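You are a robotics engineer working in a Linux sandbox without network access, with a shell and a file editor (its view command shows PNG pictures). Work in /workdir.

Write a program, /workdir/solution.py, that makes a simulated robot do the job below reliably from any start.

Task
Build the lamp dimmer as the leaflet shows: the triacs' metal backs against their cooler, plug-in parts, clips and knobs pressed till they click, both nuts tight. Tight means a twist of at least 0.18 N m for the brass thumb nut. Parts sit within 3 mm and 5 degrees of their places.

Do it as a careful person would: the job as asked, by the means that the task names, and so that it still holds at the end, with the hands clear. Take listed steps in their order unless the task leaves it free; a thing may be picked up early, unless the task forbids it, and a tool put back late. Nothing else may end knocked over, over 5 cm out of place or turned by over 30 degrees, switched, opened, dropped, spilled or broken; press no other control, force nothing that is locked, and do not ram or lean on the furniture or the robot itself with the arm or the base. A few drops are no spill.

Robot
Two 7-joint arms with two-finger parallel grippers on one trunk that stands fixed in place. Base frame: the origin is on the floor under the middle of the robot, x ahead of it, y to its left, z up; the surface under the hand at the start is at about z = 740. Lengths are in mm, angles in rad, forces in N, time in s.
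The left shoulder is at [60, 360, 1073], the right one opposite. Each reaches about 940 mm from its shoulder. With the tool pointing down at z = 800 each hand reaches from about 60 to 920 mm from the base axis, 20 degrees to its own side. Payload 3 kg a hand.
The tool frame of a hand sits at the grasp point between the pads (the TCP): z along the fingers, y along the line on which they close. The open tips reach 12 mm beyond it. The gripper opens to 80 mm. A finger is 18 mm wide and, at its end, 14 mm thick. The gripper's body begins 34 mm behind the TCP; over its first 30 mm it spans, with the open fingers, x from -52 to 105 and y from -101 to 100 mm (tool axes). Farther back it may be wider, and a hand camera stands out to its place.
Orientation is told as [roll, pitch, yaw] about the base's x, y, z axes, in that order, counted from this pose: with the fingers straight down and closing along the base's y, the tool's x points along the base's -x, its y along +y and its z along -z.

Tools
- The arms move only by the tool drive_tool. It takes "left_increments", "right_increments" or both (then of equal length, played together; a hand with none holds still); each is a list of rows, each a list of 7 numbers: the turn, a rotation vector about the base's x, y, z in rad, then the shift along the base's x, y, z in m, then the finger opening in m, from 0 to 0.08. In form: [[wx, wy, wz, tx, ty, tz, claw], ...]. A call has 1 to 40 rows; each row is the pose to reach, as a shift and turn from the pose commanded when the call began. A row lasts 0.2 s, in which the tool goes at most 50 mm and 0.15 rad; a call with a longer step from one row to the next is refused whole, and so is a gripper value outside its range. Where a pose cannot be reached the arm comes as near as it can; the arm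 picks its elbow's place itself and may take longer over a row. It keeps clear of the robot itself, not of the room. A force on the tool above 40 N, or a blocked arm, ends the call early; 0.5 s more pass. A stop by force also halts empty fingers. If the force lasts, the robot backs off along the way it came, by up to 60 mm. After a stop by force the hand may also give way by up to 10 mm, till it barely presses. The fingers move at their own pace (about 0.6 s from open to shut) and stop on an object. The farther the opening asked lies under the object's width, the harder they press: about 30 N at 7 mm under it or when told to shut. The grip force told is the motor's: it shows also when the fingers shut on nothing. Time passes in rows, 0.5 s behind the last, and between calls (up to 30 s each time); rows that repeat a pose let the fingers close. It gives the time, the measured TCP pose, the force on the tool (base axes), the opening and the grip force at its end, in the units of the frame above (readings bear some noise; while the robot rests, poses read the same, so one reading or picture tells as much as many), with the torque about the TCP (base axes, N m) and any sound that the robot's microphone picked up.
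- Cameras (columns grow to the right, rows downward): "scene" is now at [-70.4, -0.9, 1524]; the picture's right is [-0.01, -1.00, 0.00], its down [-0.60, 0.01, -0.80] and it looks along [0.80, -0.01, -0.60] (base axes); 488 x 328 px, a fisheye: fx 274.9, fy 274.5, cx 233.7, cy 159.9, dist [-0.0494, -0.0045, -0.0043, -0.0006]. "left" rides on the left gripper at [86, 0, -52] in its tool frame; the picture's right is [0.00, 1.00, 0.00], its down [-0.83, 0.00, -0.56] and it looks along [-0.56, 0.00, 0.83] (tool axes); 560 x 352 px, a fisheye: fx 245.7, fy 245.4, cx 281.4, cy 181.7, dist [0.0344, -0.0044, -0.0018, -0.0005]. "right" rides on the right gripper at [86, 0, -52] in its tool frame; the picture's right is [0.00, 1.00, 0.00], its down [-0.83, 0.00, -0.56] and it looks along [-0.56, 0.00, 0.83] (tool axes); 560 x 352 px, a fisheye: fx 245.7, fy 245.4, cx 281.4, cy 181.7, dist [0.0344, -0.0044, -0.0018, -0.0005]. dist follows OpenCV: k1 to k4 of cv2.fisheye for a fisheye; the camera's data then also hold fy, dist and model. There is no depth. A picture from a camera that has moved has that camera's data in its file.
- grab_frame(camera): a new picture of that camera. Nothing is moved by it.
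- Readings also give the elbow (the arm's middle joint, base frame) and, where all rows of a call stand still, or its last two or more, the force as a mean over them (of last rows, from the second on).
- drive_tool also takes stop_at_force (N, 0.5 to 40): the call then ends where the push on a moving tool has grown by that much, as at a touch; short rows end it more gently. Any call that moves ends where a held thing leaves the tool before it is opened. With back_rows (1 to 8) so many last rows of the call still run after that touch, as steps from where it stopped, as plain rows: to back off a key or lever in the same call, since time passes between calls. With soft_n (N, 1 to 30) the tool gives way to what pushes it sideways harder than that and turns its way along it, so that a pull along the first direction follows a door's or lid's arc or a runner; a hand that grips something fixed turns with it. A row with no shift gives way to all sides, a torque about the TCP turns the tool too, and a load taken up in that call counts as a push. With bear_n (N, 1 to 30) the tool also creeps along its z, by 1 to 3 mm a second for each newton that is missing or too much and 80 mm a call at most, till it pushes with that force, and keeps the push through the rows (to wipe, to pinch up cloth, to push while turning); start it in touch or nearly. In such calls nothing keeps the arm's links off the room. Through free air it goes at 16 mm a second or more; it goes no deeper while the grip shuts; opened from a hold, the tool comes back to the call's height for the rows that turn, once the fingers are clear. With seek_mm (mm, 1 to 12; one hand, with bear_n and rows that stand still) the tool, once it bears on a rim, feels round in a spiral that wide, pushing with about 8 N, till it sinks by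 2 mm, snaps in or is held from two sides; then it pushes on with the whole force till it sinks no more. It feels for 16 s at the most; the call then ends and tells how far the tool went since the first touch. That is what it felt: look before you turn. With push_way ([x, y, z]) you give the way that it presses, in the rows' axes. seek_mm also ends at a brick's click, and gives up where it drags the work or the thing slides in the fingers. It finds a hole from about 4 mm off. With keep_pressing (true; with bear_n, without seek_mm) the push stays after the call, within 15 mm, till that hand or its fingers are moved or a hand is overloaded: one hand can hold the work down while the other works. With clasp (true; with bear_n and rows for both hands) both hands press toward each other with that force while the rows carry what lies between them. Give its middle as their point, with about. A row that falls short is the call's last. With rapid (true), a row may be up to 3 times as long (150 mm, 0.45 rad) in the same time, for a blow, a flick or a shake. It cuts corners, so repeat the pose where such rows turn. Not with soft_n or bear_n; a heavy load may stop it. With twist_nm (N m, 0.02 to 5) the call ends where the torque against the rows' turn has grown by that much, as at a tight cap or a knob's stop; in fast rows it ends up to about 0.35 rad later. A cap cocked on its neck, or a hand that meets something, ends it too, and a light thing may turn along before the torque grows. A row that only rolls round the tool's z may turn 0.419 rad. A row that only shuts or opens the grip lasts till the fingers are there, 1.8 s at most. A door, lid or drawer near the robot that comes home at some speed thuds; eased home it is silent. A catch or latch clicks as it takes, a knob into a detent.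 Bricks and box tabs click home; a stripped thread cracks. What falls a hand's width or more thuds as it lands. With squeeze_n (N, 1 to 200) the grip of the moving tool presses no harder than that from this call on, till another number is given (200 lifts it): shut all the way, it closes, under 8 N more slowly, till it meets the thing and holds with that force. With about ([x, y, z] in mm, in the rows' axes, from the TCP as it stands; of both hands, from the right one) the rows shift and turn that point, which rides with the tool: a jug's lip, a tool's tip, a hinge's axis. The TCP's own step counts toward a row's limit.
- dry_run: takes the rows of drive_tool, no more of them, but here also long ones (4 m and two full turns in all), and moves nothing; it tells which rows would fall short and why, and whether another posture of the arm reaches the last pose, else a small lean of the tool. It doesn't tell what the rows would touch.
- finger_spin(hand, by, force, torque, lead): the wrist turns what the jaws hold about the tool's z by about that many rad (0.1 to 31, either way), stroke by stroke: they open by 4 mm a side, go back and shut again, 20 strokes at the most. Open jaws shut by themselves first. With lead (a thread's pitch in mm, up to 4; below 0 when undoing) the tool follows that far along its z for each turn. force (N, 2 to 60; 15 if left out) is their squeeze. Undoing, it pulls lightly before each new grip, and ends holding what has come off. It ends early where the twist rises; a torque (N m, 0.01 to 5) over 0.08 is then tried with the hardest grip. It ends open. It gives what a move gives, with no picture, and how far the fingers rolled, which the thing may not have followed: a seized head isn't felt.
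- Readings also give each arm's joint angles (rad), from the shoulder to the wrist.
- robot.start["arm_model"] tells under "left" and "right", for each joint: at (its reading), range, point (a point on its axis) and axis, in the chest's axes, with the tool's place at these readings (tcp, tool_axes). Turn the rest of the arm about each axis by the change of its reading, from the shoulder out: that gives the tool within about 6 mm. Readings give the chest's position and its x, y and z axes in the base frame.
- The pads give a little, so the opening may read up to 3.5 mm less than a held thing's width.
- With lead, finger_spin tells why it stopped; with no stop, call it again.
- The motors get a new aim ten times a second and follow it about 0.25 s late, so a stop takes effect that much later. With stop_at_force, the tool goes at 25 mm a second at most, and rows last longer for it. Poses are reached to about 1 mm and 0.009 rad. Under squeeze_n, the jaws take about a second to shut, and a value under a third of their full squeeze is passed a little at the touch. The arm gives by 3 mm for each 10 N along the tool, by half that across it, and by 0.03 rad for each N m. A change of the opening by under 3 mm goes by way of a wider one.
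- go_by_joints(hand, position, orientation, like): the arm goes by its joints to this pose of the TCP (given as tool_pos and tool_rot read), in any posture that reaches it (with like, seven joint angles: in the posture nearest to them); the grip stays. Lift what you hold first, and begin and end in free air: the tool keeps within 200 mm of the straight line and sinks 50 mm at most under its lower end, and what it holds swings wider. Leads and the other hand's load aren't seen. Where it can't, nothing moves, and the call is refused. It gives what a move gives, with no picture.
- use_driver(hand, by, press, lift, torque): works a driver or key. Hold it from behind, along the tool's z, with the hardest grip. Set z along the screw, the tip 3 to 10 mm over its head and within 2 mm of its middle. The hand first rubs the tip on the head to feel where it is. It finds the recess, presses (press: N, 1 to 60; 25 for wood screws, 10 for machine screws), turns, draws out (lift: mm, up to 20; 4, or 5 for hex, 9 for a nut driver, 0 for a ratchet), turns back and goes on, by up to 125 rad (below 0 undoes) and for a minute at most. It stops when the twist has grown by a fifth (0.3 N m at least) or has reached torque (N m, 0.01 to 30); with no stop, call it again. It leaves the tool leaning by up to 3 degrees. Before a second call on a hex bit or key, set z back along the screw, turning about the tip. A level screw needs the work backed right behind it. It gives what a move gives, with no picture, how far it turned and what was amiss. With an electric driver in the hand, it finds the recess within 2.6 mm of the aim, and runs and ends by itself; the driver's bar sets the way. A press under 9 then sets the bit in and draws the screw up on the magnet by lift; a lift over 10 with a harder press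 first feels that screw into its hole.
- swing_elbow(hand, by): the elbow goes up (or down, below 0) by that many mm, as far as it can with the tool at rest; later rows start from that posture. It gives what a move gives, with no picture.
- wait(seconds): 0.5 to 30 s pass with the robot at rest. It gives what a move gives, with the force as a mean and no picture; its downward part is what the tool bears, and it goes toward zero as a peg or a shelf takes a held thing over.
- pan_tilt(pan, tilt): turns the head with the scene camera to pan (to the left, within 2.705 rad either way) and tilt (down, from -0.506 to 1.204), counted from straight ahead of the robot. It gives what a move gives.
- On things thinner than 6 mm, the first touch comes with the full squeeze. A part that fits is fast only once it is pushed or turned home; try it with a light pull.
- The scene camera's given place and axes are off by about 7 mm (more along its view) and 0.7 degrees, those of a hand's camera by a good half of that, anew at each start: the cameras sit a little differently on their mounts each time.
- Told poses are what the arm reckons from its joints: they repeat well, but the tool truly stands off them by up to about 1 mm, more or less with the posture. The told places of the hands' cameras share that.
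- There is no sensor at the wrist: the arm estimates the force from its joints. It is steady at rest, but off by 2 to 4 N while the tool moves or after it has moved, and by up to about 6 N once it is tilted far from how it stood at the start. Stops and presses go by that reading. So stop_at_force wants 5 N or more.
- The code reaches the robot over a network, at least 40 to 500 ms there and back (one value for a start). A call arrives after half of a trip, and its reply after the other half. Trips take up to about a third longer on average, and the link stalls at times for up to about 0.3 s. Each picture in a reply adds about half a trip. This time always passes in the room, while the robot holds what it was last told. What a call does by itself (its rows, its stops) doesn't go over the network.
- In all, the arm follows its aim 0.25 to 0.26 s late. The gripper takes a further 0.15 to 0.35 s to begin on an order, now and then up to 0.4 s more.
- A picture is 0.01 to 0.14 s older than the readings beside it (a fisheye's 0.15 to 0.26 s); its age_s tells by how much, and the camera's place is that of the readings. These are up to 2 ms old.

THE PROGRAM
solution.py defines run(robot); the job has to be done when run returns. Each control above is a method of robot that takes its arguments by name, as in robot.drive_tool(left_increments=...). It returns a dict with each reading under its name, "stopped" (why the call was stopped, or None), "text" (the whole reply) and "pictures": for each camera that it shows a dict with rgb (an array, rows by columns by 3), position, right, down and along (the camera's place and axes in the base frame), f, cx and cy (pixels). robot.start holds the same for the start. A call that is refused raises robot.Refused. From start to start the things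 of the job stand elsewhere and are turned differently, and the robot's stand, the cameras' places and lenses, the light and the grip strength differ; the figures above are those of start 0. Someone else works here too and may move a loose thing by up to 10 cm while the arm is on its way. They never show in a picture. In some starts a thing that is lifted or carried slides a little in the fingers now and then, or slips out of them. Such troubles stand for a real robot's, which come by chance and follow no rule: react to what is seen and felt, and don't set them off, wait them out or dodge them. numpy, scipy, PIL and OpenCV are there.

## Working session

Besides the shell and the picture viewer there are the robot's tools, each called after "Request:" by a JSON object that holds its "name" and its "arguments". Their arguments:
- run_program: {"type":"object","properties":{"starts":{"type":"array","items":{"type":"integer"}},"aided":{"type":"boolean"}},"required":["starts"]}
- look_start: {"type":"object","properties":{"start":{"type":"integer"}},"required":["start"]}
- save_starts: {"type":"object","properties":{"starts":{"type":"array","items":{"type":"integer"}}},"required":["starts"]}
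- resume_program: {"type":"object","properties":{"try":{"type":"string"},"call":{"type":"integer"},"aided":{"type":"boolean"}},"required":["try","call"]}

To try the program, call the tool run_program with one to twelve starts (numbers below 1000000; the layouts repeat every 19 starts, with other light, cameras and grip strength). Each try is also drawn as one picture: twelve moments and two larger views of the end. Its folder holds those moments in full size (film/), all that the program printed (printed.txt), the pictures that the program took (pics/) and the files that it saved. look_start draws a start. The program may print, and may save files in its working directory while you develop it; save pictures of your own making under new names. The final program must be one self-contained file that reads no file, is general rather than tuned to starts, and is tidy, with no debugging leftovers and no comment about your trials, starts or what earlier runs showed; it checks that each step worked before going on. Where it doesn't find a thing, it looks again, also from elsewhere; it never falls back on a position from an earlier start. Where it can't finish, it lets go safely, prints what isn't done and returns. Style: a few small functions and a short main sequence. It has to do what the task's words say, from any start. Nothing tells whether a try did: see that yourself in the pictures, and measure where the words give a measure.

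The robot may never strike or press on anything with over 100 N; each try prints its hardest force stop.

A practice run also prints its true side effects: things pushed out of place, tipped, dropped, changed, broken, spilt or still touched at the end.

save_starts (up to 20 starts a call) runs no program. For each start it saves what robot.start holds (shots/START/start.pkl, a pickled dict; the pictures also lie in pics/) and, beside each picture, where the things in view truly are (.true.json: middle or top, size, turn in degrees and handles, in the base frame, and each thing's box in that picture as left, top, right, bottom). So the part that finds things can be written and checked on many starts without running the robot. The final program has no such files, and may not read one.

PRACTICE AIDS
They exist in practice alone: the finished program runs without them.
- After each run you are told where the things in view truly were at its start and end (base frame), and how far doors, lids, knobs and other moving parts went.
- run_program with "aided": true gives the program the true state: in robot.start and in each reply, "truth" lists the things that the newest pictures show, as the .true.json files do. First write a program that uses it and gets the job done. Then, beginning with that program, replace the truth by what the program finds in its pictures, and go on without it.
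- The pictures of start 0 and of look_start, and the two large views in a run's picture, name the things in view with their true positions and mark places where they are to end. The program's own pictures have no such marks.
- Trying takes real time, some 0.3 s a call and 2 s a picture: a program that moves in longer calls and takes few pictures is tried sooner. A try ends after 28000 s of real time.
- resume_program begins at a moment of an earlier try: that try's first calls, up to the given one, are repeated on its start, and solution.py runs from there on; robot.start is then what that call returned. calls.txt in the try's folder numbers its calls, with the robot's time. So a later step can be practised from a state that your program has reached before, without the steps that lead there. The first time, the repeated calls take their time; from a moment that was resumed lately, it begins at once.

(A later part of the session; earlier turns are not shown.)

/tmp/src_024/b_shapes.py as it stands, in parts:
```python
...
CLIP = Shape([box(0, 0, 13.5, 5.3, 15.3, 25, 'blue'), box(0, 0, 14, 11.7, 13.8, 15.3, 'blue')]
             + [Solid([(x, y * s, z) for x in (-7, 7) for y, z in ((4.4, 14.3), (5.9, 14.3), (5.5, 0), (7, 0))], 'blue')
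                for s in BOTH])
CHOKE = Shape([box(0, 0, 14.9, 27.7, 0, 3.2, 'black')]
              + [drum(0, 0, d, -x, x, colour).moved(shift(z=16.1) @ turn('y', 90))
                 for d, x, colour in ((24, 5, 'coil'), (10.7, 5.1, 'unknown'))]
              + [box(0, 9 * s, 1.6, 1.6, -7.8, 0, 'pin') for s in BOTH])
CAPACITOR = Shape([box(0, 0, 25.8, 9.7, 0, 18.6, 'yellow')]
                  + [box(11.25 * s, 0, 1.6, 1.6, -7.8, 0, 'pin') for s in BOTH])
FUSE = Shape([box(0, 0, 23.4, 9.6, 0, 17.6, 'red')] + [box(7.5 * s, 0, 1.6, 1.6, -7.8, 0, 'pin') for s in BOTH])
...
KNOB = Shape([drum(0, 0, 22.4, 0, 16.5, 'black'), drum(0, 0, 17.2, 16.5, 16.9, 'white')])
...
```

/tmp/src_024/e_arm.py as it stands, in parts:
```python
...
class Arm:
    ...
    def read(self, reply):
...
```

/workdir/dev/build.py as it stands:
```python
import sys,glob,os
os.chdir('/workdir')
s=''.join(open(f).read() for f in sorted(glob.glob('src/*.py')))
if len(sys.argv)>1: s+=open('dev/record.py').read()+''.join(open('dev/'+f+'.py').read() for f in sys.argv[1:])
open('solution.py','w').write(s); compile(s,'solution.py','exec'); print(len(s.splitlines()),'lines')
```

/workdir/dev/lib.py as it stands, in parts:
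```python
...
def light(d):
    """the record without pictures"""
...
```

```bash
cd /workdir; cat src/a_geom.py | sed -n 25,232p; cat src/c_vision.py src/d_search.py
```

```text
# ---------------------------------------------------------------- poses

def pose(place=(0, 0, 0), axes=np.eye(3)):
    T = np.eye(4)
    T[:3, :3], T[:3, 3] = axes, place
    return T


def shift(x=0, y=0, z=0):
    return pose((x, y, z))


def turn(axis, degrees):
    return pose(axes=Rotation.from_euler(axis, degrees, degrees=True).as_matrix())


def nudge(step):
    """The poses for steps of three shifts and a rotation vector."""
    step = np.asarray(step, float)
    T = np.zeros(step.shape[:-1] + (4, 4))
    T[..., :3, :3] = Rotation.from_rotvec(step[..., 3:]).as_matrix()
    T[..., :3, 3], T[..., 3, 3] = step[..., :3], 1
    return T


def inv(T):
    return np.linalg.inv(T)


def apply(T, points):
    return points @ np.swapaxes(T[..., :3, :3], -1, -2) + T[..., None, :3, 3]


def norm(v):
    return np.sqrt(np.einsum('...i,...i->...', v, v))


def unit(v):
    return v / np.maximum(norm(v), 1e-9)[..., None]


def apart(A, B):
    """The distance in mm and the angle in degrees between two poses."""
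    cosine = (np.einsum('...ij,...ij->...', A[..., :3, :3], B[..., :3, :3]) - 1) / 2
    return norm(A[..., :3, 3] - B[..., :3, 3]), np.degrees(np.arccos(np.clip(cosine, -1, 1)))


def upright(T):
    """The nearest pose whose z axis points straight up or down."""
    axis = np.cross(T[:3, 2], [0, 0, np.sign(T[2, 2])])
    return pose(T[:3, 3], Rotation.from_rotvec(unit(axis) * np.arcsin(min(norm(axis), 1))).as_matrix() @ T[:3, :3])


def lattice(xs, ys, z=0.):
    """A table of points at one height."""
    return np.stack([*np.meshgrid(xs, ys, indexing='ij'), np.full((len(xs), len(ys)), z)], -1)


def directions(count):
    """Unit vectors spread evenly over the sphere."""
    z, around = 1 - (2 * np.arange(count) + 1) / count, np.arange(count) * 2.39996
    return np.c_[np.sqrt(1 - z * z) * np.cos(around), np.sqrt(1 - z * z) * np.sin(around), z]


def frame(z):
    """A turn that takes the z axis to a direction."""
    x = unit(np.cross([.1, .9, .3] if abs(z[1]) < .7 * norm(z) else [.9, .1, .3], z))
    return pose(axes=np.c_[x, np.cross(unit(z), x), unit(z)])


# ---------------------------------------------------------------- solids

SIGHTS = directions(150)


class Solid:
    """The convex hull of some corners, in one colour. Faint solids are not used for measuring."""

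    def __init__(self, corners, colour, faint=False):
        self.corners, self.colour, self.faint = np.array(corners, float), colour, faint
        hull = ConvexHull(self.corners)
        self.planes = np.unique(hull.equations.round(5) + 0., axis=0)
        self.middle = (self.corners.min(0) + self.corners.max(0)) / 2
        self.radius = norm(self.corners - self.middle).max()
        self.triangles, self.normals = self.corners[hull.simplices], hull.equations[:, :3]
        self.edges = [(*self.corners[np.delete(hull.simplices[i], k)], self.normals[i], self.normals[j])
                      for i, others in enumerate(hull.neighbors) for k, j in enumerate(others)
                      if j > i and self.normals[i] @ self.normals[j] < .9999]

    def distance(self, points):
        """About how far points lie outside; below zero inside."""
        return (self.planes[:, :3] @ points.T + self.planes[:, 3:]).max(0)

    def moved(self, T):
        return Solid(apply(T, self.corners), self.colour, self.faint)

    def entry(self, origin, rays):
        """How far the rays run till they enter; infinite where they miss or start close by."""
        slope = self.planes[:, :3] @ rays.T + 1e-12
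        run = -(self.planes[:, :3] @ np.atleast_2d(origin).T + self.planes[:, 3:]) / slope
        enter, leave = np.where(slope < 0, run, -np.inf).max(0), np.where(slope > 0, run, np.inf).min(0)
        return np.where((enter < leave) & (enter > 20), enter, np.inf)


def box(x, y, width, depth, low, high, colour, faint=False):
    return Solid(list(itertools.product((x - width / 2, x + width / 2), (y - depth / 2, y + depth / 2), (low, high))),
                 colour, faint)


def drum(x, y, diameter, low, high, colour, faint=False):
    around = np.linspace(0, 2 * np.pi, 20 if diameter > 10 and not faint else 12, endpoint=False)
    return Solid([(x + diameter / 2 * np.cos(a), y + diameter / 2 * np.sin(a), z) for a in around for z in (low, high)],
                 colour, faint)


class Shape:
    """Solids in one frame, with sample points on their edges and faces."""

    def __init__(self, solids, spacing=1.5):
        self.solids, self.spacing = solids, spacing
        self.corners = np.vstack([s.corners for s in solids])
        self.middle = (self.corners.min(0) + self.corners.max(0)) / 2
        self.radius = norm(self.corners - self.middle).max()
        self.edges = self.dotted([s for s in solids if not s.faint], spacing)
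        self.wire = self.dotted(solids, max(spacing, 3))[:, 0]

    @staticmethod
    def dotted(solids, spacing):
        """Points along the edges, each with its edge's direction and the normals of the two faces."""
        a, b, left, right = np.array([edge for s in solids for edge in s.edges]).reshape(-1, 4, 3).swapaxes(0, 1)
        count = np.ceil(norm(b - a) / spacing).astype(int)
        edge = np.repeat(np.arange(len(count)), count)
        share = (np.arange(len(edge)) - (np.cumsum(count) - count)[edge] + .5) / count[edge]
        return np.stack([a[edge] + (b - a)[edge] * share[:, None], unit(b - a)[edge], left[edge], right[edge]], 1)

    def unhidden(self, points, slack):
        """Which points can be seen along each line of sight."""
        depth = self.cast((points + 300 * SIGHTS[:, None]).reshape(-1, 3), np.repeat(-SIGHTS, len(points), 0))[0]
        return depth.reshape(len(SIGHTS), -1) > 300 - slack

    def skin(self):
        """Points on the faces, their colours, and the area that each shows to each line of sight."""
        solids = [s for s in self.solids if s.colour != 'glass']
        areas = [norm(np.cross(*(s.triangles[:, 1:] - s.triangles[:, :1]).swapaxes(0, 1))) / 2 for s in solids]
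        shares, rows = np.array([area.sum() ** .5 for area in areas]), []
        for solid, area, count in zip(solids, areas, np.ceil(300 * shares / shares.sum()).astype(int)):
            face = np.searchsorted(np.cumsum(area), (np.arange(count) + .5) / count * area.sum())
            a, b = np.sqrt((np.arange(count) * .7549 + .5) % 1), (np.arange(count) * .5698 + .5) % 1
            point = np.einsum('kn,nkc->nc', [1 - a, a * (1 - b), a * b], solid.triangles[face])
            rows.append(np.c_[point, solid.normals[face] * area.sum() / count, np.full(count, COLOUR[solid.colour])])
        point, normal, colour = np.split(np.vstack(rows), [3, 6], 1)
        shown = np.clip(SIGHTS @ normal.T, 0, None) * self.unhidden(point, .01)
        used = shown.any(0)
        return point[used], colour[used, 0].astype(np.int32), shown[:, used].astype(np.float32)

    def rims(self):
        """Points on the edges, their directions, and the length that each shows to each line of sight."""
        solids = [s for s in self.solids if s.colour != 'glass']
        point, tangent, left, right = self.dotted(solids, self.spacing).swapaxes(0, 1)
        faces_a, faces_b, sharp = SIGHTS @ left.T > 0, SIGHTS @ right.T > 0, (left * right).sum(1) < .8
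        shown = np.where(faces_a != faces_b, 1, .6 * faces_a * sharp) * np.sqrt(1.0001 - (SIGHTS @ tangent.T) ** 2)
        used = np.flatnonzero(shown.any(0))
        stride = len(used) // 300 + 1
        used = used[::stride]
        shown = shown[:, used] * self.unhidden(point[used], .3) * self.spacing * stride
        return point[used], tangent[used], shown.astype(np.float32)

    def cast(self, origin, rays):
        """The distance and the colour of what each ray meets first; glass lets rays pass."""
        depth, colour = np.full(len(rays), np.inf), np.full(len(rays), COLOUR['unknown'])
        for solid in self.solids:
            offset = solid.middle - origin
            along = (offset * rays).sum(-1) if offset.ndim > 1 else rays @ offset
            near = np.flatnonzero((offset * offset).sum(-1) - along * along < solid.radius ** 2)
            if len(near) and solid.colour != 'glass':
                run = solid.entry(origin[near] if origin.ndim > 1 else origin, rays[near])
                first = run < depth[near]
                depth[near[first]], colour[near[first]] = run[first], COLOUR[solid.colour]
        return depth, colour


class Thing:
    """A shape at a pose."""

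    def __init__(self, shape, T):
        self.shape, self.T = shape, T

    @property
    def middle(self):
        return self.T[:3, :3] @ self.shape.middle + self.T[:3, 3]


def cast(things, origin, rays):
    """The distance and the colour of what each ray meets first among the things."""
    depth, colour = np.full(len(rays), np.inf), np.full(len(rays), COLOUR['unknown'])
    for thing in things:
        offset = thing.middle - origin
        along = (offset * rays).sum(-1) if offset.ndim > 1 else rays @ offset
        near = np.flatnonzero((offset * offset).sum(-1) - along * along < thing.shape.radius ** 2)
        if len(near):
            start = ((origin[near] if origin.ndim > 1 else origin) - thing.T[:3, 3]) @ thing.T[:3, :3]
            run, met = thing.shape.cast(start, rays[near] @ thing.T[:3, :3])
            first = run < depth[near]
            depth[near[first]], colour[near[first]] = run[first], met[first]
    return depth, colour



# ---------------------------------------------------------------- pictures

class View:
    """A picture with its camera's pose and the robot's hands as they stood in it."""

    def __init__(self, picture, T, hands, white):
        self.rgb = picture['rgb'].astype(np.float32) / np.float32(white)
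        self.T, self.hands = T, hands
        self.focal, self.centre = np.array([picture['f'], picture['fy']]), np.array([picture['cx'], picture['cy']])
        self.bend = np.r_[picture['dist'][::-1], 1]

    @property
    def eye(self):
        return self.T[:3, 3]

    def pixels(self, points):
        """Where points of the camera's frame show."""
        radius = np.maximum(np.hypot(points[..., 0], points[..., 1]), 1e-9)
        angle = np.arctan2(radius, points[..., 2])
        bent = angle * np.polyval(self.bend, angle ** 2)
        return self.centre + self.focal * points[..., :2] * (bent / radius)[..., None]

    def project(self, points):
        return self.pixels((points - self.eye) @ self.T[:3, :3])

    def rays(self, pixels):
        flat = (pixels - self.centre) / self.focal
        angle = bent = norm(flat)
        for _ in range(3):
            angle = bent / np.polyval(self.bend, angle ** 2)
        return np.concatenate([unit(flat) * np.sin(angle)[..., None], np.cos(angle)[..., None]], -1) @ self.T[:3, :3].T

    def shows(self, pixels, rim=4):
        size = np.array(self.rgb.shape[1::-1])
        return ((pixels > rim) & (pixels < size - 1 - rim)).all(-1) & (norm(pixels - self.centre) < 278 - rim)

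    def colours(self, pixels):
        """The colours at a table of pixel positions."""
        return cv2.remap(self.rgb, pixels.astype(np.float32), None, cv2.INTER_CUBIC, borderMode=cv2.BORDER_REPLICATE)


# ---------------------------------------------------------------- measuring by edges

def outline(view, thing, others, most=500):
    """The thing's edges that the view shows: points in its frame, pixels, normals, expected contrasts."""
    eye = (view.eye - thing.T[:3, 3]) @ thing.T[:3, :3]
    point, tangent, left, right = thing.shape.edges.swapaxes(0, 1)
    faces_a, faces_b = ((eye - point) * left).sum(1) > 0, ((eye - point) * right).sum(1) > 0
    glass = thing.shape.solids[0].colour == 'glass'
    keep = np.flatnonzero((faces_a != faces_b) | ((faces_a | glass) & ((left * right).sum(1) < .8)))
    world = apply(thing.T, point[keep])
    pixel = view.project(world)
    along = view.project(world + tangent[keep] @ thing.T[:3, :3].T * .1) - pixel
    inside = np.flatnonzero(view.shows(pixel) & (norm(along) > .04 * view.focal[0] / norm(world - view.eye)))
    inside = inside[::len(inside) // most + 1]
    point, world, pixel = point[keep][inside], world[inside], pixel[inside]
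    normal = unit(along[inside]) @ [[0, 1], [-1, 0]]
    rays = view.rays(np.vstack([pixel + normal * side for side in (-.9, 0, .9)]))
    depth, colour = (a.reshape(3, -1) for a in cast([thing, *others], view.eye, rays))
    free = depth[1] > norm(world - view.eye) - 1
    contrast = TINT[colour[2]] - TINT[colour[0]]
    contrast[(colour[[0, 2]] <= COLOUR['metal']).any(0)] = 0
    return point[free], pixel[free], normal[free], contrast[free]


def match(view, pixel, normal, contrast, reach):
    """How far along its normal the best edge of the picture lies from each point, and how clear it is."""
    steps = np.arange(-reach - 1.5, reach + 1.75, .5)
    line = pixel[:, None] + normal[:, None] * steps[:, None]
    side = (normal @ [[0, -1], [1, 0]])[:, None]
    strip = sum(view.colours(line + side * k) for k in (-1, 0, 1)) / 3
    slope = strip[:, 3:-1] + strip[:, 4:] - strip[:, 1:-3] - strip[:, :-4]
    size = norm(contrast)[:, None]
    answer = np.where(size > .1, np.einsum('nsc,nc->ns', slope, unit(contrast)), .6 * norm(slope))
    peak = (answer[:, 1:-1] >= answer[:, :-2]) & (answer[:, 1:-1] > answer[:, 2:])
    clear = np.clip(answer[:, 1:-1] * peak / (.25 + .5 * size), 0, None)
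    clear = clear ** 2 / (clear ** 2 + .1)
    best = (clear * (1 - .5 * (steps[3:-3] / reach) ** 2)).argmax(1)
    row = np.arange(len(best))
    a, b, c = (answer[row, best + k] for k in range(3))
    offset = steps[3:-3][best] + .25 * np.clip((c - a) / np.maximum(2 * b - a - c, 1e-6), -1, 1)
    return offset, clear[row, best]


def adjust(sights, spread, reaches):
    """Finds the step that lays model edges on picture edges, and how well they then agree.

    sights(step) lists (view, camera's pose, thing, things round it); spread is how large each number
    of the step may be expected to be; reaches are the search widths in pixels, round by round."""
    step, spread = np.zeros(len(spread)), np.asarray(spread, float)
    for reach in reaches:
        found = []
        for view, camera, thing, others in sights(step):
            kept, view.T = view.T, camera
            point, pixel, normal, contrast = outline(view, thing, others)
            view.T = kept
            offset, clear = match(view, pixel, normal, contrast, reach) if len(point) else (np.zeros(0),) * 2
            found.append((point, pixel + normal * offset[:, None], normal, clear))

        def misses(trial):
            return np.concatenate([
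                ((view.pixels(apply(inv(camera) @ thing.T, point)) - target) * normal).sum(1)
                for (view, camera, thing, _), (point, target, normal, _) in zip(sights(trial), found)])

        clear, miss = np.concatenate([f[3] for f in found]), misses(step)
        slopes = np.array([(misses(step + row) - miss) * 1e3 for row in np.diag(spread * 1e-3)]).T
        change = np.zeros(len(step))
        for width in np.array([.8, .6, .45, .35, .3, .3]) * reach:
            weight = clear / (1 + ((miss + slopes @ change) / width) ** 2) ** 2 * 4 / reach ** 2
            curvature = slopes.T * weight @ slopes + np.eye(len(step))
            change = -np.linalg.solve(curvature, slopes.T * weight @ miss + step / spread)
        step, miss = step + change * spread, miss + slopes @ change
    return step, clear / (1 + (miss / .8) ** 4)


def measure(thing, views, others, mm=1.5, degrees=4., axes=np.eye(4), reaches=(3, 2, 2)):
    """The thing's pose as its edges give it, and the evidence of each edge point."""
    centre = pose(thing.middle, axes[:3, :3])

    def moved(step):
        return centre @ nudge(step) @ inv(centre) @ thing.T

    def sights(step):
        trial = Thing(thing.shape, moved(step))
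        return [(view, view.T, trial, others + view.hands) for view in views]

    step, evidence = adjust(sights, spreads(mm, degrees), reaches)
    return moved(step), evidence


def spreads(mm, degrees):
    return np.r_[np.ones(3) * mm, np.ones(3) * np.radians(degrees)]


# ---------------------------------------------------------------- finding by colours

def tones(rgb):
    return np.log(np.maximum(rgb, 0) + .05) @ np.float32([[1 / 3, .5, -.25], [1 / 3, 0, .5], [1 / 3, -.5, -.25]])


def likeness(rgb):
    """The log likelihood of each colour under each material."""
    roots = np.zeros((len(TINT), 3, 3), np.float32)
    roots[:, [0, 1, 1, 2, 2, 2], [0, 0, 1, 0, 1, 2]] = SPREAD
    scale = inv(roots)
    scaled = (tones(rgb) @ scale.reshape(-1, 3).T).reshape(len(rgb), len(TINT), 3)
    off = scaled - (scale @ tones(TINT)[..., None])[..., 0]
    return -4 * np.log1p(np.einsum('nck,nck->nc', off, off) / 5) - np.log(np.linalg.det(roots))


def gains(view, rays, things):
    """For a table of rays: the colours, how far the known things are, and how much better each material fits."""
    pixels = view.project(view.eye + rays)
    table, shown = view.colours(pixels), np.flatnonzero(view.shows(pixels))
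    rgb = table.reshape(-1, 3)[shown]
    depth, gain = np.zeros(table.size // 3, np.float32), np.zeros((table.size // 3, len(TINT)), np.float32)
    depth[shown], known = cast(things + view.hands, view.eye, rays.reshape(-1, 3)[shown])
    flat = np.isin(known, (COLOUR['mat'], COLOUR['table']))
    light = np.median(rgb[flat].sum(1) / TINT[known[flat]].sum(1)) if flat.sum() > 200 else .75
    likely = likeness(rgb / np.float32(np.clip(light, .6, 1.3)))
    anything, ground = (likely[:, [COLOUR[name] for name in names.split()]].max(1)
                        for names in ('unknown grey black slate white mat table', 'unknown mat table pink'))
    as_known = np.maximum(likely[np.arange(len(known)), known], ground - 1.5)
    expected = np.where(known == COLOUR['unknown'], anything, as_known)
    gain[shown] = np.clip(likely - expected[:, None], -3, 3)
    return table, depth, gain


def ridges(rgb):
    """The picture's edges as complex numbers: up to 1 in size, at twice the angle of the edge's normal."""
    tone = cv2.GaussianBlur(np.log(np.maximum(rgb, 0) + .15), None, .8)
    down, across = np.gradient(tone, axis=(0, 1))
    edge = ((across + 1j * down) ** 2).mean(-1).astype(np.complex64)
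    size = np.abs(edge)
    return (edge / (size + .025 ** 2 + .5 * (cv2.dilate(size, np.ones((5, 5))) - size))).ravel()


def thin_lines(rgb, width):
    """A gain for pins, which may have any colour: how far each pixel stands out from those round it."""
    tone = np.clip(np.log(cv2.GaussianBlur(np.maximum(rgb, 0), None, .7) + .15) * 90 + 180, 0, 255).astype(np.uint8)
    apart_by = norm(tone - cv2.medianBlur(tone, int(width * 1.6) * 2 + 3).astype(np.float32))
    return (np.clip(apart_by, 4, 20).ravel() - 8) * .8


class Patch:
    """The gains and the edges in a square cut out of a view round a place."""

    def __init__(self, view, centre, radius, things):
        far = norm(centre - view.eye)
        half = radius / np.sqrt(max(far ** 2 - radius ** 2, radius ** 2 / 3))
        self.size = int(np.clip(2 * half * view.focal[0], 16, 160))
        self.focal, self.weight = self.size / 2 / half, min(150 / far, 1.2) ** 2
        camera = shift(*view.eye) @ frame(centre - view.eye)
        grid = (np.arange(self.size) + .5 - self.size / 2) / self.focal
        rays = unit(np.stack([*np.meshgrid(grid, grid), np.ones((self.size, self.size))], -1))
        rgb, depth, self.gain = gains(view, rays @ camera[:3, :3].T, things)
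        self.gain[:, COLOUR['pin']] = thin_lines(rgb, 1.6 * self.focal / far)
        self.depth = (depth * rays[..., 2].ravel() + 2).astype(np.float32)
        self.back, self.edges = inv(camera), ridges(rgb)

    def find(self, local, points):
        """Where the points show at each pose: as slopes and as pixels, and whether nothing known hides them."""
        x, y, z = turned(local, points) + local[:, :, 3].T[..., None]
        x, y = x / z, y / z
        column, row = (np.clip(a * self.focal + self.size / 2, 0, self.size - 1).astype(np.int32) for a in (x, y))
        pixel = row * self.size + column
        return x, y, pixel, z < self.depth[pixel]

    def score(self, shape, poses, sharp):
        """For each pose: the gain summed over the area shown, the edges found along the rims shown, and that area."""
        local = (self.back @ poses)[:, :3].astype(np.float32)
        sight = ((-np.einsum('nc,nck->nk', local[:, :, 3], local[:, :, :3]) - shape.middle) @ SIGHTS.T).argmax(1)
        points, colours, shown = shape.skin
        _, _, pixel, free = self.find(local, points)
        area = shown[sight] * free
        total = np.einsum('ns,ns->n', area, self.gain.ravel()[pixel * len(TINT) + colours])
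        if sharp:
            points, tangents, shown = shape.rims
            (x, y, pixel, free), (u, v, w) = self.find(local, points), turned(local, tangents)
            u, v, edge = u - x * w, v - y * w, self.edges[pixel]
            agree = ((v * v - u * u) * edge.real - 2 * u * v * edge.imag) / (u * u + v * v + 1e-9)
            total += sharp * np.einsum('ns,ns->n', shown[sight] * free, np.maximum(agree, 0) ** 2 - .25)
        return self.weight * np.array([total, area.sum(1)])


def turned(local, vectors):
    return (local[:, :, :3].swapaxes(0, 1).reshape(-1, 3) @ vectors.T.astype(np.float32)).reshape(3, len(local), -1)


def fitness(shape, patches, poses, sharp=10):
    return sum(patch.score(shape, poses, sharp) for patch in patches) / sum(patch.weight for patch in patches)


def climb(shape, patches, poses, mm, degrees, prior=lambda poses: 0, keep=12, rounds=20):
    """Improves the best of some poses by random steps; returns them, best first, with their scores."""
    centre = shift(*shape.middle)
    score = fitness(shape, patches, poses, 0)[0] + prior(poses)
    for k, scale in enumerate(np.geomspace(1, .12, rounds)):
        best = np.argsort(-score)[:int(keep * max(1, 12 * .7 ** k))]
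        poses, count = poses[best], max(6, 20 * keep // len(best))
        steps = RANDOM.normal(size=(len(poses), count, 6)) * np.repeat([mm, np.radians(degrees)], 3) * scale
        steps *= RANDOM.random(steps.shape) < .6
        steps[:, 0] = 0
        moves = nudge(steps.reshape(-1, 6)).reshape(-1, count, 4, 4)
        trials = (poses[:, None] @ centre @ moves @ inv(centre)).reshape(-1, 4, 4)
        scores = (fitness(shape, patches, trials, 10 * (k > 1))[0] + prior(trials)).reshape(-1, count)
        poses, score = trials[np.arange(len(poses)) * count + scores.argmax(1)], scores.max(1)
    return poses[np.argsort(-score)], np.sort(score)[::-1]
```

```bash
cd /workdir; python3 dev/build.py hooks; rm -rf /tmp/src_025; cp -r src /tmp/src_025; awk 'length>120{print FILENAME": "FNR}' src/*.py
```

```text
2192 lines
```

Request:
{"name": "run_program", "arguments": {"starts": [57,77,59,63,64,89,72,73], "aided": true}}

```text
start 57: the program ran to its end; ended at 2346 s after 1091 calls; force stops 0; side effects: none; picture: runs/025_start57/film.png
truly, at the start (base frame, mm): dimmer board middle [826.0, -248.0, 795.0], turned -62.0 degrees; triac cooler middle [663.0, -257.0, 760.0], turned 5.0 degrees; dimmer cover middle [842.0, 322.0, 794.0], turned 176.0 degrees; power triac middle [590.0, -145.0, 766.0], turned -90.0 degrees; power triac middle [590.0, -190.0, 766.0], turned -90.0 degrees; spring clip middle [625.0, -113.0, 761.0], turned 64.0 degrees; spring clip middle [672.0, -184.0, 761.0], turned -136.0 degrees; ring choke middle [810.0, -66.0, 755.0], turned -47.0 degrees; ring choke middle [558.0, 356.0, 755.0], turned -94.0 degrees; mains capacitor middle [566.0, 307.0, 753.0], turned 152.0 degrees; mains capacitor middle [597.0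, 107.0, 753.0], turned -104.0 degrees; plug-in fuse middle [604.0, 380.0, 753.0], turned -115.0 degrees; brass thumb nut middle [566.0, -258.0, 755.0], turned -105.0 degrees; brass thumb nut middle [574.0, -374.0, 749.0], turned 111.0 degrees; dimmer knob middle [653.0, 175.0, 756.0], turned -90.0 degrees; dimmer knob middle [621.0, 260.0, 756.0], turned -13.0 degrees
truly, at the end (base frame, mm): dimmer board middle [706.0, 15.0, 805.0], turned -90.0 degrees; triac cooler middle [747.0, 15.0, 784.0], turned -90.0 degrees; dimmer cover middle [705.0, 16.0, 806.0], turned -90.0 degrees; power triac middle [732.0, -6.0, 788.0], turned -90.0 degrees; power triac middle [732.0, 38.0, 789.0], turned -90.0 degrees; spring clip middle [734.0, -7.0, 805.0], turned 90.0 degrees; spring clip middle [734.0, 37.0, 805.0], turned 90.0 degrees; ring choke middle [702.0, -43.0, 790.0], turned 90.0 degrees; ring choke middle [702.0, 73.0, 790.0], turned 90.0 degrees; mains capacitor middle [695.0, -6.0, 785.0], turned -90.0 degrees; mains capacitor middle [695.0, 36.0, 785.0], turned 90.0 degrees; plug-in fuse middle [663.0, 15.0, 784.0], turned -90.0 degrees; brass thumb nut middle [706.0, -70.0, 834.0], turned -87.0 degrees; brass thumb nut middle [705.0, 100.0, 834.0], turned 123.0 degrees; dimmer knob middle [663.0, 55.0, 838.0], turned -76.0 degrees; dimmer knob middle [663.0, -25.0, 838.0], turned -34.0 degrees
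Starting again with the clip: the clip was not carried on: stopped in row 6 (right hand): the held thing left the tool; the commanded pose is now the measured one
Starting again with the choke: the choke had no room to be taken
Starting again with the choke: the choke had no room to be taken
Starting again with the capacitor: the capacitor was not carried on: stopped in row 6 (right hand): the held thing left the tool; the commanded pose is now the measured one
Starting again with the cover: the left arm did not get there: stopped (left hand): the held thing left the tool; the commanded pose is now the measured one
cpu 275 s, 372 MB

start 77: the program ran to its end; ended at 2250 s after 982 calls; force stops 0; side effects: none; picture: runs/025_start77/film.png
truly, at the start (base frame, mm): dimmer board middle [836.0, -297.0, 794.0], turned 177.0 degrees; triac cooler middle [664.0, -406.0, 760.0], turned 44.0 degrees; dimmer cover middle [808.0, 251.0, 794.0], turned -172.0 degrees; power triac middle [590.0, -195.0, 766.0], turned -90.0 degrees; power triac middle [590.0, -240.0, 766.0], turned -90.0 degrees; spring clip middle [749.0, -196.0, 761.0], turned 143.0 degrees; spring clip middle [638.0, -274.0, 761.0], turned -177.0 degrees; ring choke middle [525.0, 76.0, 747.0], turned -31.0 degrees; ring choke middle [592.0, -154.0, 755.0], turned 133.0 degrees; mains capacitor middle [761.0, 99.0, 753.0], turned -18.0 degrees; mains capacitor middle [604.0, 258.0, 753.0], turned 126.0 degrees; plug-in fuse middle [595.0, 88.0, 753.0], turned -69.0 degrees; brass thumb nut middle [590.0, -300.0, 755.0], turned 90.0 degrees; brass thumb nut middle [523.0, -311.0, 747.0], turned 136.0 degrees; dimmer knob middle [673.0, 137.0, 756.0], turned 158.0 degrees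; dimmer knob middle [648.0, 220.0, 756.0], turned -103.0 degrees
truly, at the end (base frame, mm): dimmer board middle [706.0, -36.0, 805.0], turned -90.0 degrees; triac cooler middle [748.0, -36.0, 784.0], turned -90.0 degrees; dimmer cover middle [705.0, -34.0, 806.0], turned -90.0 degrees; power triac middle [732.0, -14.0, 789.0], turned -90.0 degrees; spring clip middle [734.0, -58.0, 805.0], turned 91.0 degrees; spring clip middle [734.0, -14.0, 805.0], turned -90.0 degrees; ring choke middle [703.0, 22.0, 791.0], turned 90.0 degrees; ring choke middle [701.0, -94.0, 790.0], turned -90.0 degrees; mains capacitor middle [695.0, -14.0, 785.0], turned -90.0 degrees; mains capacitor middle [695.0, -56.0, 785.0], turned 90.0 degrees; plug-in fuse middle [663.0, -36.0, 784.0], turned -90.0 degrees; brass thumb nut middle [705.0, -120.0, 834.0], turned -170.0 degrees; brass thumb nut middle [706.0, 50.0, 834.0], turned -10.0 degrees; dimmer knob middle [663.0, 4.0, 838.0], turned 68.0 degrees; dimmer knob middle [663.0, -76.0, 838.0], turned 142.0 degrees
Starting again with the capacitor: the capacitor had no room to be taken
Starting again with the capacitor: the capacitor had no room to be taken
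Starting again with the capacitor: the hand met something on its way to the capacitor
Starting again with the capacitor: the hand met something on its way to the capacitor
Starting again with the capacitor: the capacitor had no room to be taken
cpu 249 s, 362 MB

start 59: the program ran to its end; ended at 1770 s after 934 calls; force stops 0; side effects: none; picture: runs/025_start59/film.png
truly, at the start (base frame, mm): dimmer board middle [789.0, -361.0, 793.0], turned -92.0 degrees; triac cooler middle [621.0, -327.0, 762.0], turned -122.0 degrees; dimmer cover middle [703.0, 279.0, 794.0], turned -91.0 degrees; power triac middle [540.0, -195.0, 766.0], turned -90.0 degrees; power triac middle [540.0, -240.0, 766.0], turned -90.0 degrees; spring clip middle [637.0, -199.0, 761.0], turned -11.0 degrees; spring clip middle [646.0, -235.0, 761.0], turned -45.0 degrees; ring choke middle [476.0, 234.0, 747.0], turned 32.0 degrees; ring choke middle [490.0, 17.0, 747.0], turned -95.0 degrees; mains capacitor middle [495.0, 66.0, 748.0], turned 83.0 degrees; mains capacitor middle [489.0, 121.0, 753.0], turned -102.0 degrees; plug-in fuse middle [599.0, 335.0, 753.0], turned -96.0 degrees; brass thumb nut middle [476.0, -312.0, 747.0], turned 6.0 degrees; brass thumb nut middle [545.0, -409.0, 755.0], turned -92.0 degrees; dimmer knob middle [567.0, 104.0, 756.0], turned 89.0 degrees; dimmer knob middle [603.0, 185.0, 756.0], turned -90.0 degrees
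truly, at the end (base frame, mm): dimmer board middle [654.0, -35.0, 805.0], turned -90.0 degrees; triac cooler middle [696.0, -35.0, 784.0], turned -90.0 degrees; dimmer cover middle [654.0, -34.0, 806.0], turned -90.0 degrees; power triac middle [680.0, -13.0, 789.0], turned -91.0 degrees; spring clip middle [682.0, -56.0, 805.0], turned -90.0 degrees; spring clip middle [682.0, -12.0, 805.0], turned -90.0 degrees; ring choke middle [651.0, 23.0, 790.0], turned 90.0 degrees; ring choke middle [651.0, -93.0, 790.0], turned -90.0 degrees; mains capacitor middle [643.0, -14.0, 785.0], turned 90.0 degrees; mains capacitor middle [644.0, -56.0, 785.0], turned 90.0 degrees; plug-in fuse middle [611.0, -35.0, 784.0], turned -90.0 degrees; brass thumb nut middle [654.0, -120.0, 834.0], turned -72.0 degrees; brass thumb nut middle [655.0, 50.0, 834.0], turned 27.0 degrees; dimmer knob middle [611.0, 5.0, 838.0], turned -22.0 degrees; dimmer knob middle [612.0, -75.0, 838.0], turned -87.0 degrees
Starting again with the choke: the choke had no room to be taken
Starting again with the choke: the choke had no room to be taken
cpu 239 s, 431 MB

start 63: the program ran to its end; ended at 1867 s after 989 calls; force stops 0; side effects: none; picture: runs/025_start63/film.png
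truly, at the start (base frame, mm): dimmer board middle [775.0, -195.0, 795.0], turned -90.0 degrees; triac cooler middle [668.0, -307.0, 760.0], turned 46.0 degrees; dimmer cover middle [783.0, 269.0, 794.0], turned -1.0 degrees; power triac middle [590.0, -95.0, 766.0], turned -90.0 degrees; power triac middle [590.0, -140.0, 766.0], turned -90.0 degrees; spring clip middle [609.0, -35.0, 761.0], turned -152.0 degrees; spring clip middle [633.0, -160.0, 761.0], turned 76.0 degrees; ring choke middle [539.0, -23.0, 747.0], turned -91.0 degrees; ring choke middle [816.0, 152.0, 755.0], turned -28.0 degrees; mains capacitor middle [626.0, 348.0, 753.0], turned -78.0 degrees; mains capacitor middle [557.0, 395.0, 753.0], turned 58.0 degrees; plug-in fuse middle [662.0, 450.0, 751.0], turned -103.0 degrees; brass thumb nut middle [590.0, -200.0, 755.0], turned 90.0 degrees; brass thumb nut middle [541.0, -231.0, 747.0], turned -90.0 degrees; dimmer knob middle [653.0, 225.0, 756.0], turned -90.0 degrees; dimmer knob middle [632.0, 303.0, 756.0], turned 76.0 degrees
truly, at the end (base frame, mm): dimmer board middle [705.0, 65.0, 805.0], turned -90.0 degrees; triac cooler middle [746.0, 65.0, 784.0], turned -90.0 degrees; dimmer cover middle [705.0, 65.0, 806.0], turned -90.0 degrees; power triac middle [731.0, 44.0, 789.0], turned -90.0 degrees; spring clip middle [733.0, 43.0, 805.0], turned -90.0 degrees; spring clip middle [733.0, 87.0, 805.0], turned 90.0 degrees; ring choke middle [701.0, 7.0, 790.0], turned 90.0 degrees; ring choke middle [701.0, 123.0, 791.0], turned 90.0 degrees; mains capacitor middle [694.0, 86.0, 785.0], turned 90.0 degrees; mains capacitor middle [694.0, 44.0, 785.0], turned -90.0 degrees; plug-in fuse middle [662.0, 65.0, 784.0], turned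 -90.0 degrees; brass thumb nut middle [704.0, -20.0, 834.0], turned 75.0 degrees; brass thumb nut middle [704.0, 150.0, 834.0], turned -83.0 degrees; dimmer knob middle [662.0, 105.0, 838.0], turned 170.0 degrees; dimmer knob middle [662.0, 25.0, 838.0], turned 133.0 degrees
Starting again with the choke: the choke had no room to be taken
Starting again with the choke: the choke had no room to be taken
Starting again with the choke: the choke had no room to be taken
Starting again with the choke: the choke had no room to be taken
Starting again with the fuse: the fuse had no room to be taken
cpu 275 s, 313 MB

start 64: the program ran to its end; ended at 2241 s after 971 calls; force stops 0; side effects: none; picture: runs/025_start64/film.png
truly, at the start (base frame, mm): dimmer board middle [863.0, -246.0, 791.0], turned -9.0 degrees; triac cooler middle [679.0, -199.0, 760.0], turned 108.0 degrees; dimmer cover middle [818.0, 328.0, 794.0], turned 179.0 degrees; power triac middle [590.0, -95.0, 766.0], turned -90.0 degrees; power triac middle [590.0, -140.0, 766.0], turned -90.0 degrees; spring clip middle [617.0, -87.0, 761.0], turned -90.0 degrees; spring clip middle [650.0, -140.0, 763.0], turned -90.0 degrees; ring choke middle [701.0, 437.0, 755.0], turned -90.0 degrees; ring choke middle [529.0, 106.0, 747.0], turned 57.0 degrees; mains capacitor middle [824.0, 219.0, 753.0], turned -96.0 degrees; mains capacitor middle [548.0, 254.0, 751.0], turned 148.0 degrees; plug-in fuse middle [548.0, 429.0, 750.0], turned 20.0 degrees; brass thumb nut middle [520.0, -273.0, 747.0], turned 74.0 degrees; brass thumb nut middle [659.0, -380.0, 747.0], turned 56.0 degrees; dimmer knob middle [749.0, 216.0, 756.0], turned 131.0 degrees; dimmer knob middle [648.0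, 240.0, 756.0], turned 125.0 degrees
truly, at the end (base frame, mm): dimmer board middle [705.0, 65.0, 805.0], turned -90.0 degrees; triac cooler middle [747.0, 64.0, 784.0], turned -90.0 degrees; dimmer cover middle [705.0, 65.0, 806.0], turned -90.0 degrees; power triac middle [731.0, 87.0, 789.0], turned -90.0 degrees; spring clip middle [733.0, 42.0, 805.0], turned -90.0 degrees; spring clip middle [733.0, 86.0, 805.0], turned -91.0 degrees; ring choke middle [702.0, 123.0, 790.0], turned 90.0 degrees; ring choke middle [701.0, 7.0, 790.0], turned -90.0 degrees; mains capacitor middle [694.0, 43.0, 785.0], turned 90.0 degrees; mains capacitor middle [694.0, 85.0, 785.0], turned 90.0 degrees; plug-in fuse middle [662.0, 64.0, 785.0], turned -90.0 degrees; brass thumb nut middle [705.0, -20.0, 834.0], turned 39.0 degrees; brass thumb nut middle [705.0, 150.0, 834.0], turned -159.0 degrees; dimmer knob middle [662.0, 25.0, 838.0], turned -117.0 degrees; dimmer knob middle [662.0, 105.0, 838.0], turned -9.0 degrees
Starting again with the board: the board had no room to be taken
Starting again with the choke: the choke had no room to be taken
Starting again with the choke: the choke had no room to be taken
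Starting again with the capacitor: the capacitor cannot be handed over as it sits
Starting again with the nut: the nut had no room to be taken
cpu 236 s, 415 MB

start 89: the program ran to its end; ended at 1986 s after 901 calls; force stops 0; side effects: none; picture: runs/025_start89/film.png
truly, at the start (base frame, mm): dimmer board middle [796.0, -361.0, 792.0], turned -77.0 degrees; triac cooler middle [568.0, -294.0, 770.0], turned 4.0 degrees; dimmer cover middle [717.0, 225.0, 794.0], turned -90.0 degrees; power triac middle [540.0, -195.0, 766.0], turned -90.0 degrees; power triac middle [540.0, -240.0, 766.0], turned -90.0 degrees; spring clip middle [601.0, -168.0, 761.0], turned 151.0 degrees; spring clip middle [578.0, -231.0, 761.0], turned 103.0 degrees; ring choke middle [537.0, 341.0, 755.0], turned -12.0 degrees; ring choke middle [474.0, 276.0, 747.0], turned -36.0 degrees; mains capacitor middle [823.0, 159.0, 745.0], turned -164.0 degrees; mains capacitor middle [487.0, 167.0, 745.0], turned -19.0 degrees; plug-in fuse middle [528.0, 2.0, 753.0], turned -160.0 degrees; brass thumb nut middle [474.0, -327.0, 747.0], turned -155.0 degrees; brass thumb nut middle [489.0, -378.0, 747.0], turned 58.0 degrees; dimmer knob middle [603.0, 125.0, 756.0], turned -90.0 degrees; dimmer knob middle [600.0, 198.0, 756.0], turned 38.0 degrees
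truly, at the end (base frame, mm): dimmer board middle [655.0, -36.0, 805.0], turned -90.0 degrees; triac cooler middle [696.0, -35.0, 784.0], turned -89.0 degrees; dimmer cover middle [655.0, -36.0, 806.0], turned -90.0 degrees; power triac middle [681.0, -58.0, 789.0], turned -90.0 degrees; power triac middle [680.0, -13.0, 788.0], turned -90.0 degrees; spring clip middle [683.0, -57.0, 805.0], turned -89.0 degrees; spring clip middle [682.0, -13.0, 805.0], turned 90.0 degrees; ring choke middle [651.0, -94.0, 790.0], turned -90.0 degrees; ring choke middle [650.0, 22.0, 790.0], turned 90.0 degrees; mains capacitor middle [644.0, -56.0, 785.0], turned -90.0 degrees; mains capacitor middle [643.0, -14.0, 785.0], turned 90.0 degrees; plug-in fuse middle [612.0, -36.0, 784.0], turned -90.0 degrees; brass thumb nut middle [654.0, -120.0, 834.0], turned 126.0 degrees; brass thumb nut middle [655.0, 50.0, 834.0], turned 48.0 degrees; dimmer knob middle [611.0, 4.0, 838.0], turned 180.0 degrees; dimmer knob middle [612.0, -76.0, 838.0], turned 79.0 degrees
Starting again with the choke: the choke had no room to be taken
Starting again with the capacitor: the capacitor had no room to be taken
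Starting again with the capacitor: the capacitor had no room to be taken
cpu 236 s, 381 MB

start 72: the program ran to its end; ended at 1775 s after 891 calls; force stops 0; side effects: none; picture: runs/025_start72/film.png
truly, at the start (base frame, mm): dimmer board middle [846.0, -261.0, 795.0], turned 104.0 degrees; triac cooler middle [699.0, -289.0, 771.0], turned 80.0 degrees; dimmer cover middle [882.0, 315.0, 793.0], turned 97.0 degrees; power triac middle [640.0, -145.0, 766.0], turned -90.0 degrees; power triac middle [640.0, -190.0, 766.0], turned -90.0 degrees; spring clip middle [735.0, -142.0, 761.0], turned -34.0 degrees; spring clip middle [741.0, -184.0, 761.0], turned 45.0 degrees; ring choke middle [774.0, 166.0, 755.0], turned 164.0 degrees; ring choke middle [687.0, 399.0, 754.0], turned -96.0 degrees; mains capacitor middle [632.0, 56.0, 753.0], turned 112.0 degrees; mains capacitor middle [750.0, 256.0, 753.0], turned -116.0 degrees; plug-in fuse middle [879.0, 156.0, 753.0], turned -73.0 degrees; brass thumb nut middle [644.0, -283.0, 755.0], turned -124.0 degrees; brass thumb nut middle [611.0, -409.0, 747.0], turned 175.0 degrees; dimmer knob middle [708.0, 212.0, 756.0], turned 160.0 degrees; dimmer knob middle [705.0, 257.0, 756.0], turned 167.0 degrees
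truly, at the end (base frame, mm): dimmer board middle [756.0, 16.0, 805.0], turned -90.0 degrees; triac cooler middle [797.0, 16.0, 784.0], turned -90.0 degrees; dimmer cover middle [755.0, 17.0, 806.0], turned -90.0 degrees; power triac middle [782.0, 38.0, 789.0], turned -90.0 degrees; spring clip middle [784.0, -6.0, 805.0], turned -90.0 degrees; spring clip middle [784.0, 38.0, 805.0], turned 89.0 degrees; ring choke middle [752.0, 74.0, 790.0], turned -90.0 degrees; ring choke middle [752.0, -42.0, 791.0], turned -90.0 degrees; mains capacitor middle [745.0, 37.0, 785.0], turned 90.0 degrees; mains capacitor middle [745.0, -4.0, 785.0], turned 90.0 degrees; plug-in fuse middle [713.0, 16.0, 784.0], turned -90.0 degrees; brass thumb nut middle [755.0, -69.0, 834.0], turned -89.0 degrees; brass thumb nut middle [755.0, 101.0, 834.0], turned 84.0 degrees; dimmer knob middle [713.0, 56.0, 838.0], turned 117.0 degrees; dimmer knob middle [713.0, -24.0, 838.0], turned 84.0 degrees
Starting again with the fuse: the fuse had no room to be taken
Starting again with the nut: the nut had no room to be taken
cpu 250 s, 379 MB

start 73: the program ran to its end; ended at 2034 s after 1007 calls; force stops 0; side effects: none; picture: runs/025_start73/film.png
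truly, at the start (base frame, mm): dimmer board middle [706.0, -326.0, 795.0], turned 76.0 degrees; triac cooler middle [531.0, -401.0, 760.0], turned -82.0 degrees; dimmer cover middle [675.0, 282.0, 794.0], turned -73.0 degrees; power triac middle [490.0, -195.0, 766.0], turned -90.0 degrees; power triac middle [490.0, -240.0, 766.0], turned -90.0 degrees; spring clip middle [599.0, -186.0, 761.0], turned 37.0 degrees; spring clip middle [580.0, -281.0, 761.0], turned 154.0 degrees; ring choke middle [547.0, 180.0, 761.0], turned 75.0 degrees; ring choke middle [762.0, 9.0, 759.0], turned -38.0 degrees; mains capacitor middle [473.0, 267.0, 753.0], turned -155.0 degrees; mains capacitor middle [543.0, 305.0, 753.0], turned -21.0 degrees; plug-in fuse middle [477.0, 36.0, 753.0], turned 111.0 degrees; brass thumb nut middle [426.0, -306.0, 747.0], turned -124.0 degrees; brass thumb nut middle [458.0, -366.0, 755.0], turned 73.0 degrees; dimmer knob middle [543.0, 137.0, 756.0], turned -25.0 degrees; dimmer knob middle [552.0, 225.0, 756.0], turned -8.0 degrees
truly, at the end (base frame, mm): dimmer board middle [605.0, -35.0, 805.0], turned -90.0 degrees; triac cooler middle [646.0, -34.0, 784.0], turned -90.0 degrees; dimmer cover middle [604.0, -34.0, 806.0], turned -90.0 degrees; power triac middle [631.0, -57.0, 789.0], turned -90.0 degrees; power triac middle [631.0, -12.0, 789.0], turned -88.0 degrees; spring clip middle [633.0, -56.0, 805.0], turned -89.0 degrees; spring clip middle [633.0, -12.0, 805.0], turned 91.0 degrees; ring choke middle [602.0, -93.0, 790.0], turned -90.0 degrees; ring choke middle [601.0, 23.0, 790.0], turned 90.0 degrees; mains capacitor middle [594.0, -14.0, 785.0], turned -90.0 degrees; mains capacitor middle [594.0, -56.0, 785.0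], turned 90.0 degrees; plug-in fuse middle [562.0, -35.0, 784.0], turned 90.0 degrees; brass thumb nut middle [604.0, -119.0, 834.0], turned 133.0 degrees; brass thumb nut middle [604.0, 51.0, 834.0], turned 0.0 degrees; dimmer knob middle [562.0, 5.0, 838.0], turned 79.0 degrees; dimmer knob middle [562.0, -75.0, 838.0], turned -48.0 degrees
Starting again with the cooler: no clear way for the right arm
Starting again with the choke: the choke had no room to be taken
Starting again with the capacitor: the capacitor has slid too far in the fingers
Starting again with the capacitor: the capacitor had no room to be taken
cpu 257 s, 332 MB
```

```bash
cd /workdir; export OMP_NUM_THREADS=1; cat > dev/audit.py <<'E'
exec(open('/workdir/dev/lib.py').read())
import re
for d in sys.argv[1:]:
    start,calls=light(d)
    sn=[k for k,(n,kw,r) in enumerate(calls) if not isinstance(r,str) and 'snap' in r.get('heard','')]
    other=[(k,r['heard']) for k,(n,kw,r) in enumerate(calls) if not isinstance(r,str) and r.get('heard') and r['heard']!='snap']
    tw=[(kw['torque'],round(abs(r[kw['hand']+'_wrist_torque'][2]),2),r['stopped'][22:75]) for n,kw,r in calls if n=='finger_spin' and not isinstance(r,str) and r['stopped']]
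    L=open(d+'/log.txt').read(); blocks=re.split(r'\[\d+\] ([A-Z]+) \[ t=',L)[1:]
    no=[n for n,b in zip(blocks[::2],blocks[1::2]) if n in 'TRIAC CLIP CHOKE FUSE CAPACITOR KNOB' and 'snap' not in b]
    print(d[5:],len(sn),'no snap:',no,other,tw)
E
python3 dev/audit.py runs/024_* runs/025_*; grep -n "TROUBLE" runs/025_*/log.txt | grep -v "no room"
```

```text
024_start60 11 no snap: [] [] [(0.32, 0.05, ' rose to the torque asked for'), (0.32, 0.01, ' rose to the torque asked for')]
024_start61 11 no snap: [] [] [(0.23, 0.29, ' rose to the torque asked for'), (0.32, 0.03, ' rose to the torque asked for')]
024_start62 11 no snap: [] [(189, 'thud')] [(0.23, 0.1, ' rose to the torque asked for'), (0.32, 0.02, ' rose to the torque asked for')]
024_start65 11 no snap: [] [] [(0.32, 0.03, ' rose to the torque asked for'), (0.32, 0.01, ' rose to the torque asked for'), (0.32, 0.07, ' rose to the torque asked for')]
024_start67 11 no snap: [] [] [(0.32, 0.09, ' rose to the torque asked for'), (0.23, 0.22, ' rose to the torque asked for')]
024_start68 11 no snap: [] [] [(0.32, 0.07, 'the strokes slip, at about 0.30 N m'), (0.23, 0.01, ' rose to the torque asked for')]
024_start74 11 no snap: ['CHOKE'] [] [(0.23, 0.16, ' rose to the torque asked for'), (0.23, 0.15, ' rose to the torque asked for')]
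024_start75 11 no snap: [] [] [(0.32, 0.13, ' rose to the torque asked for'), (0.32, 0.12, ' rose to the torque asked for')]
025_start57 11 no snap: [] [] [(0.32, 0.14, ' rose to the torque asked for'), (0.32, 0.2, ' rose to the torque asked for')]
025_start59 11 no snap: [] [] [(0.32, 0.17, ' rose to the torque asked for'), (0.23, 0.13, ' rose to the torque asked for')]
025_start63 12 no snap: [] [(289, 'snap, pop')] [(0.32, 0.25, ' rose to the torque asked for'), (0.32, 0.03, ' rose to the torque asked for')]
025_start64 11 no snap: [] [] [(0.32, 0.1, ' rose to the torque asked for'), (0.32, 0.02, ' rose to the torque asked for')]
025_start72 11 no snap: ['FUSE'] [] [(0.32, 0.05, ' rose to the torque asked for'), (0.32, 0.17, ' rose to the torque asked for')]
025_start73 11 no snap: [] [] [(0.23, 0.06, ' rose to the torque asked for'), (0.23, 0.0, ' rose to the torque asked for')]
025_start77 11 no snap: [] [] [(0.23, 0.2, ' rose to the torque asked for'), (0.32, 0.23, ' rose to the torque asked for')]
025_start89 11 no snap: [] [] [(0.23, 0.24, ' rose to the torque asked for'), (0.32, 0.17, ' rose to the torque asked for')]
runs/025_start57/log.txt:80:[265] TROUBLE the clip was not carried on: stopped in row 6 (right hand): the held thing left the tool; the commanded pose is now the measured one
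runs/025_start57/log.txt:187:[637] TROUBLE the capacitor was not carried on: stopped in row 6 (right hand): the held thing left the tool; the commanded pose is now the measured one
runs/025_start57/log.txt:233:[813] TROUBLE the left arm did not get there: stopped (left hand): the held thing left the tool; the commanded pose is now the measured one
runs/025_start64/log.txt:191:[573] TROUBLE the capacitor cannot be handed over as it sits
runs/025_start73/log.txt:56:[196] TROUBLE no clear way for the right arm
runs/025_start73/log.txt:58:[197] TROUBLE no clear way for the right arm
runs/025_start73/log.txt:179:[581] TROUBLE the capacitor has slid too far in the fingers
runs/025_start77/log.txt:195:[591] TROUBLE the hand met something on its way to the capacitor
runs/025_start77/log.txt:204:[640] TROUBLE the hand met something on its way to the capacitor
```

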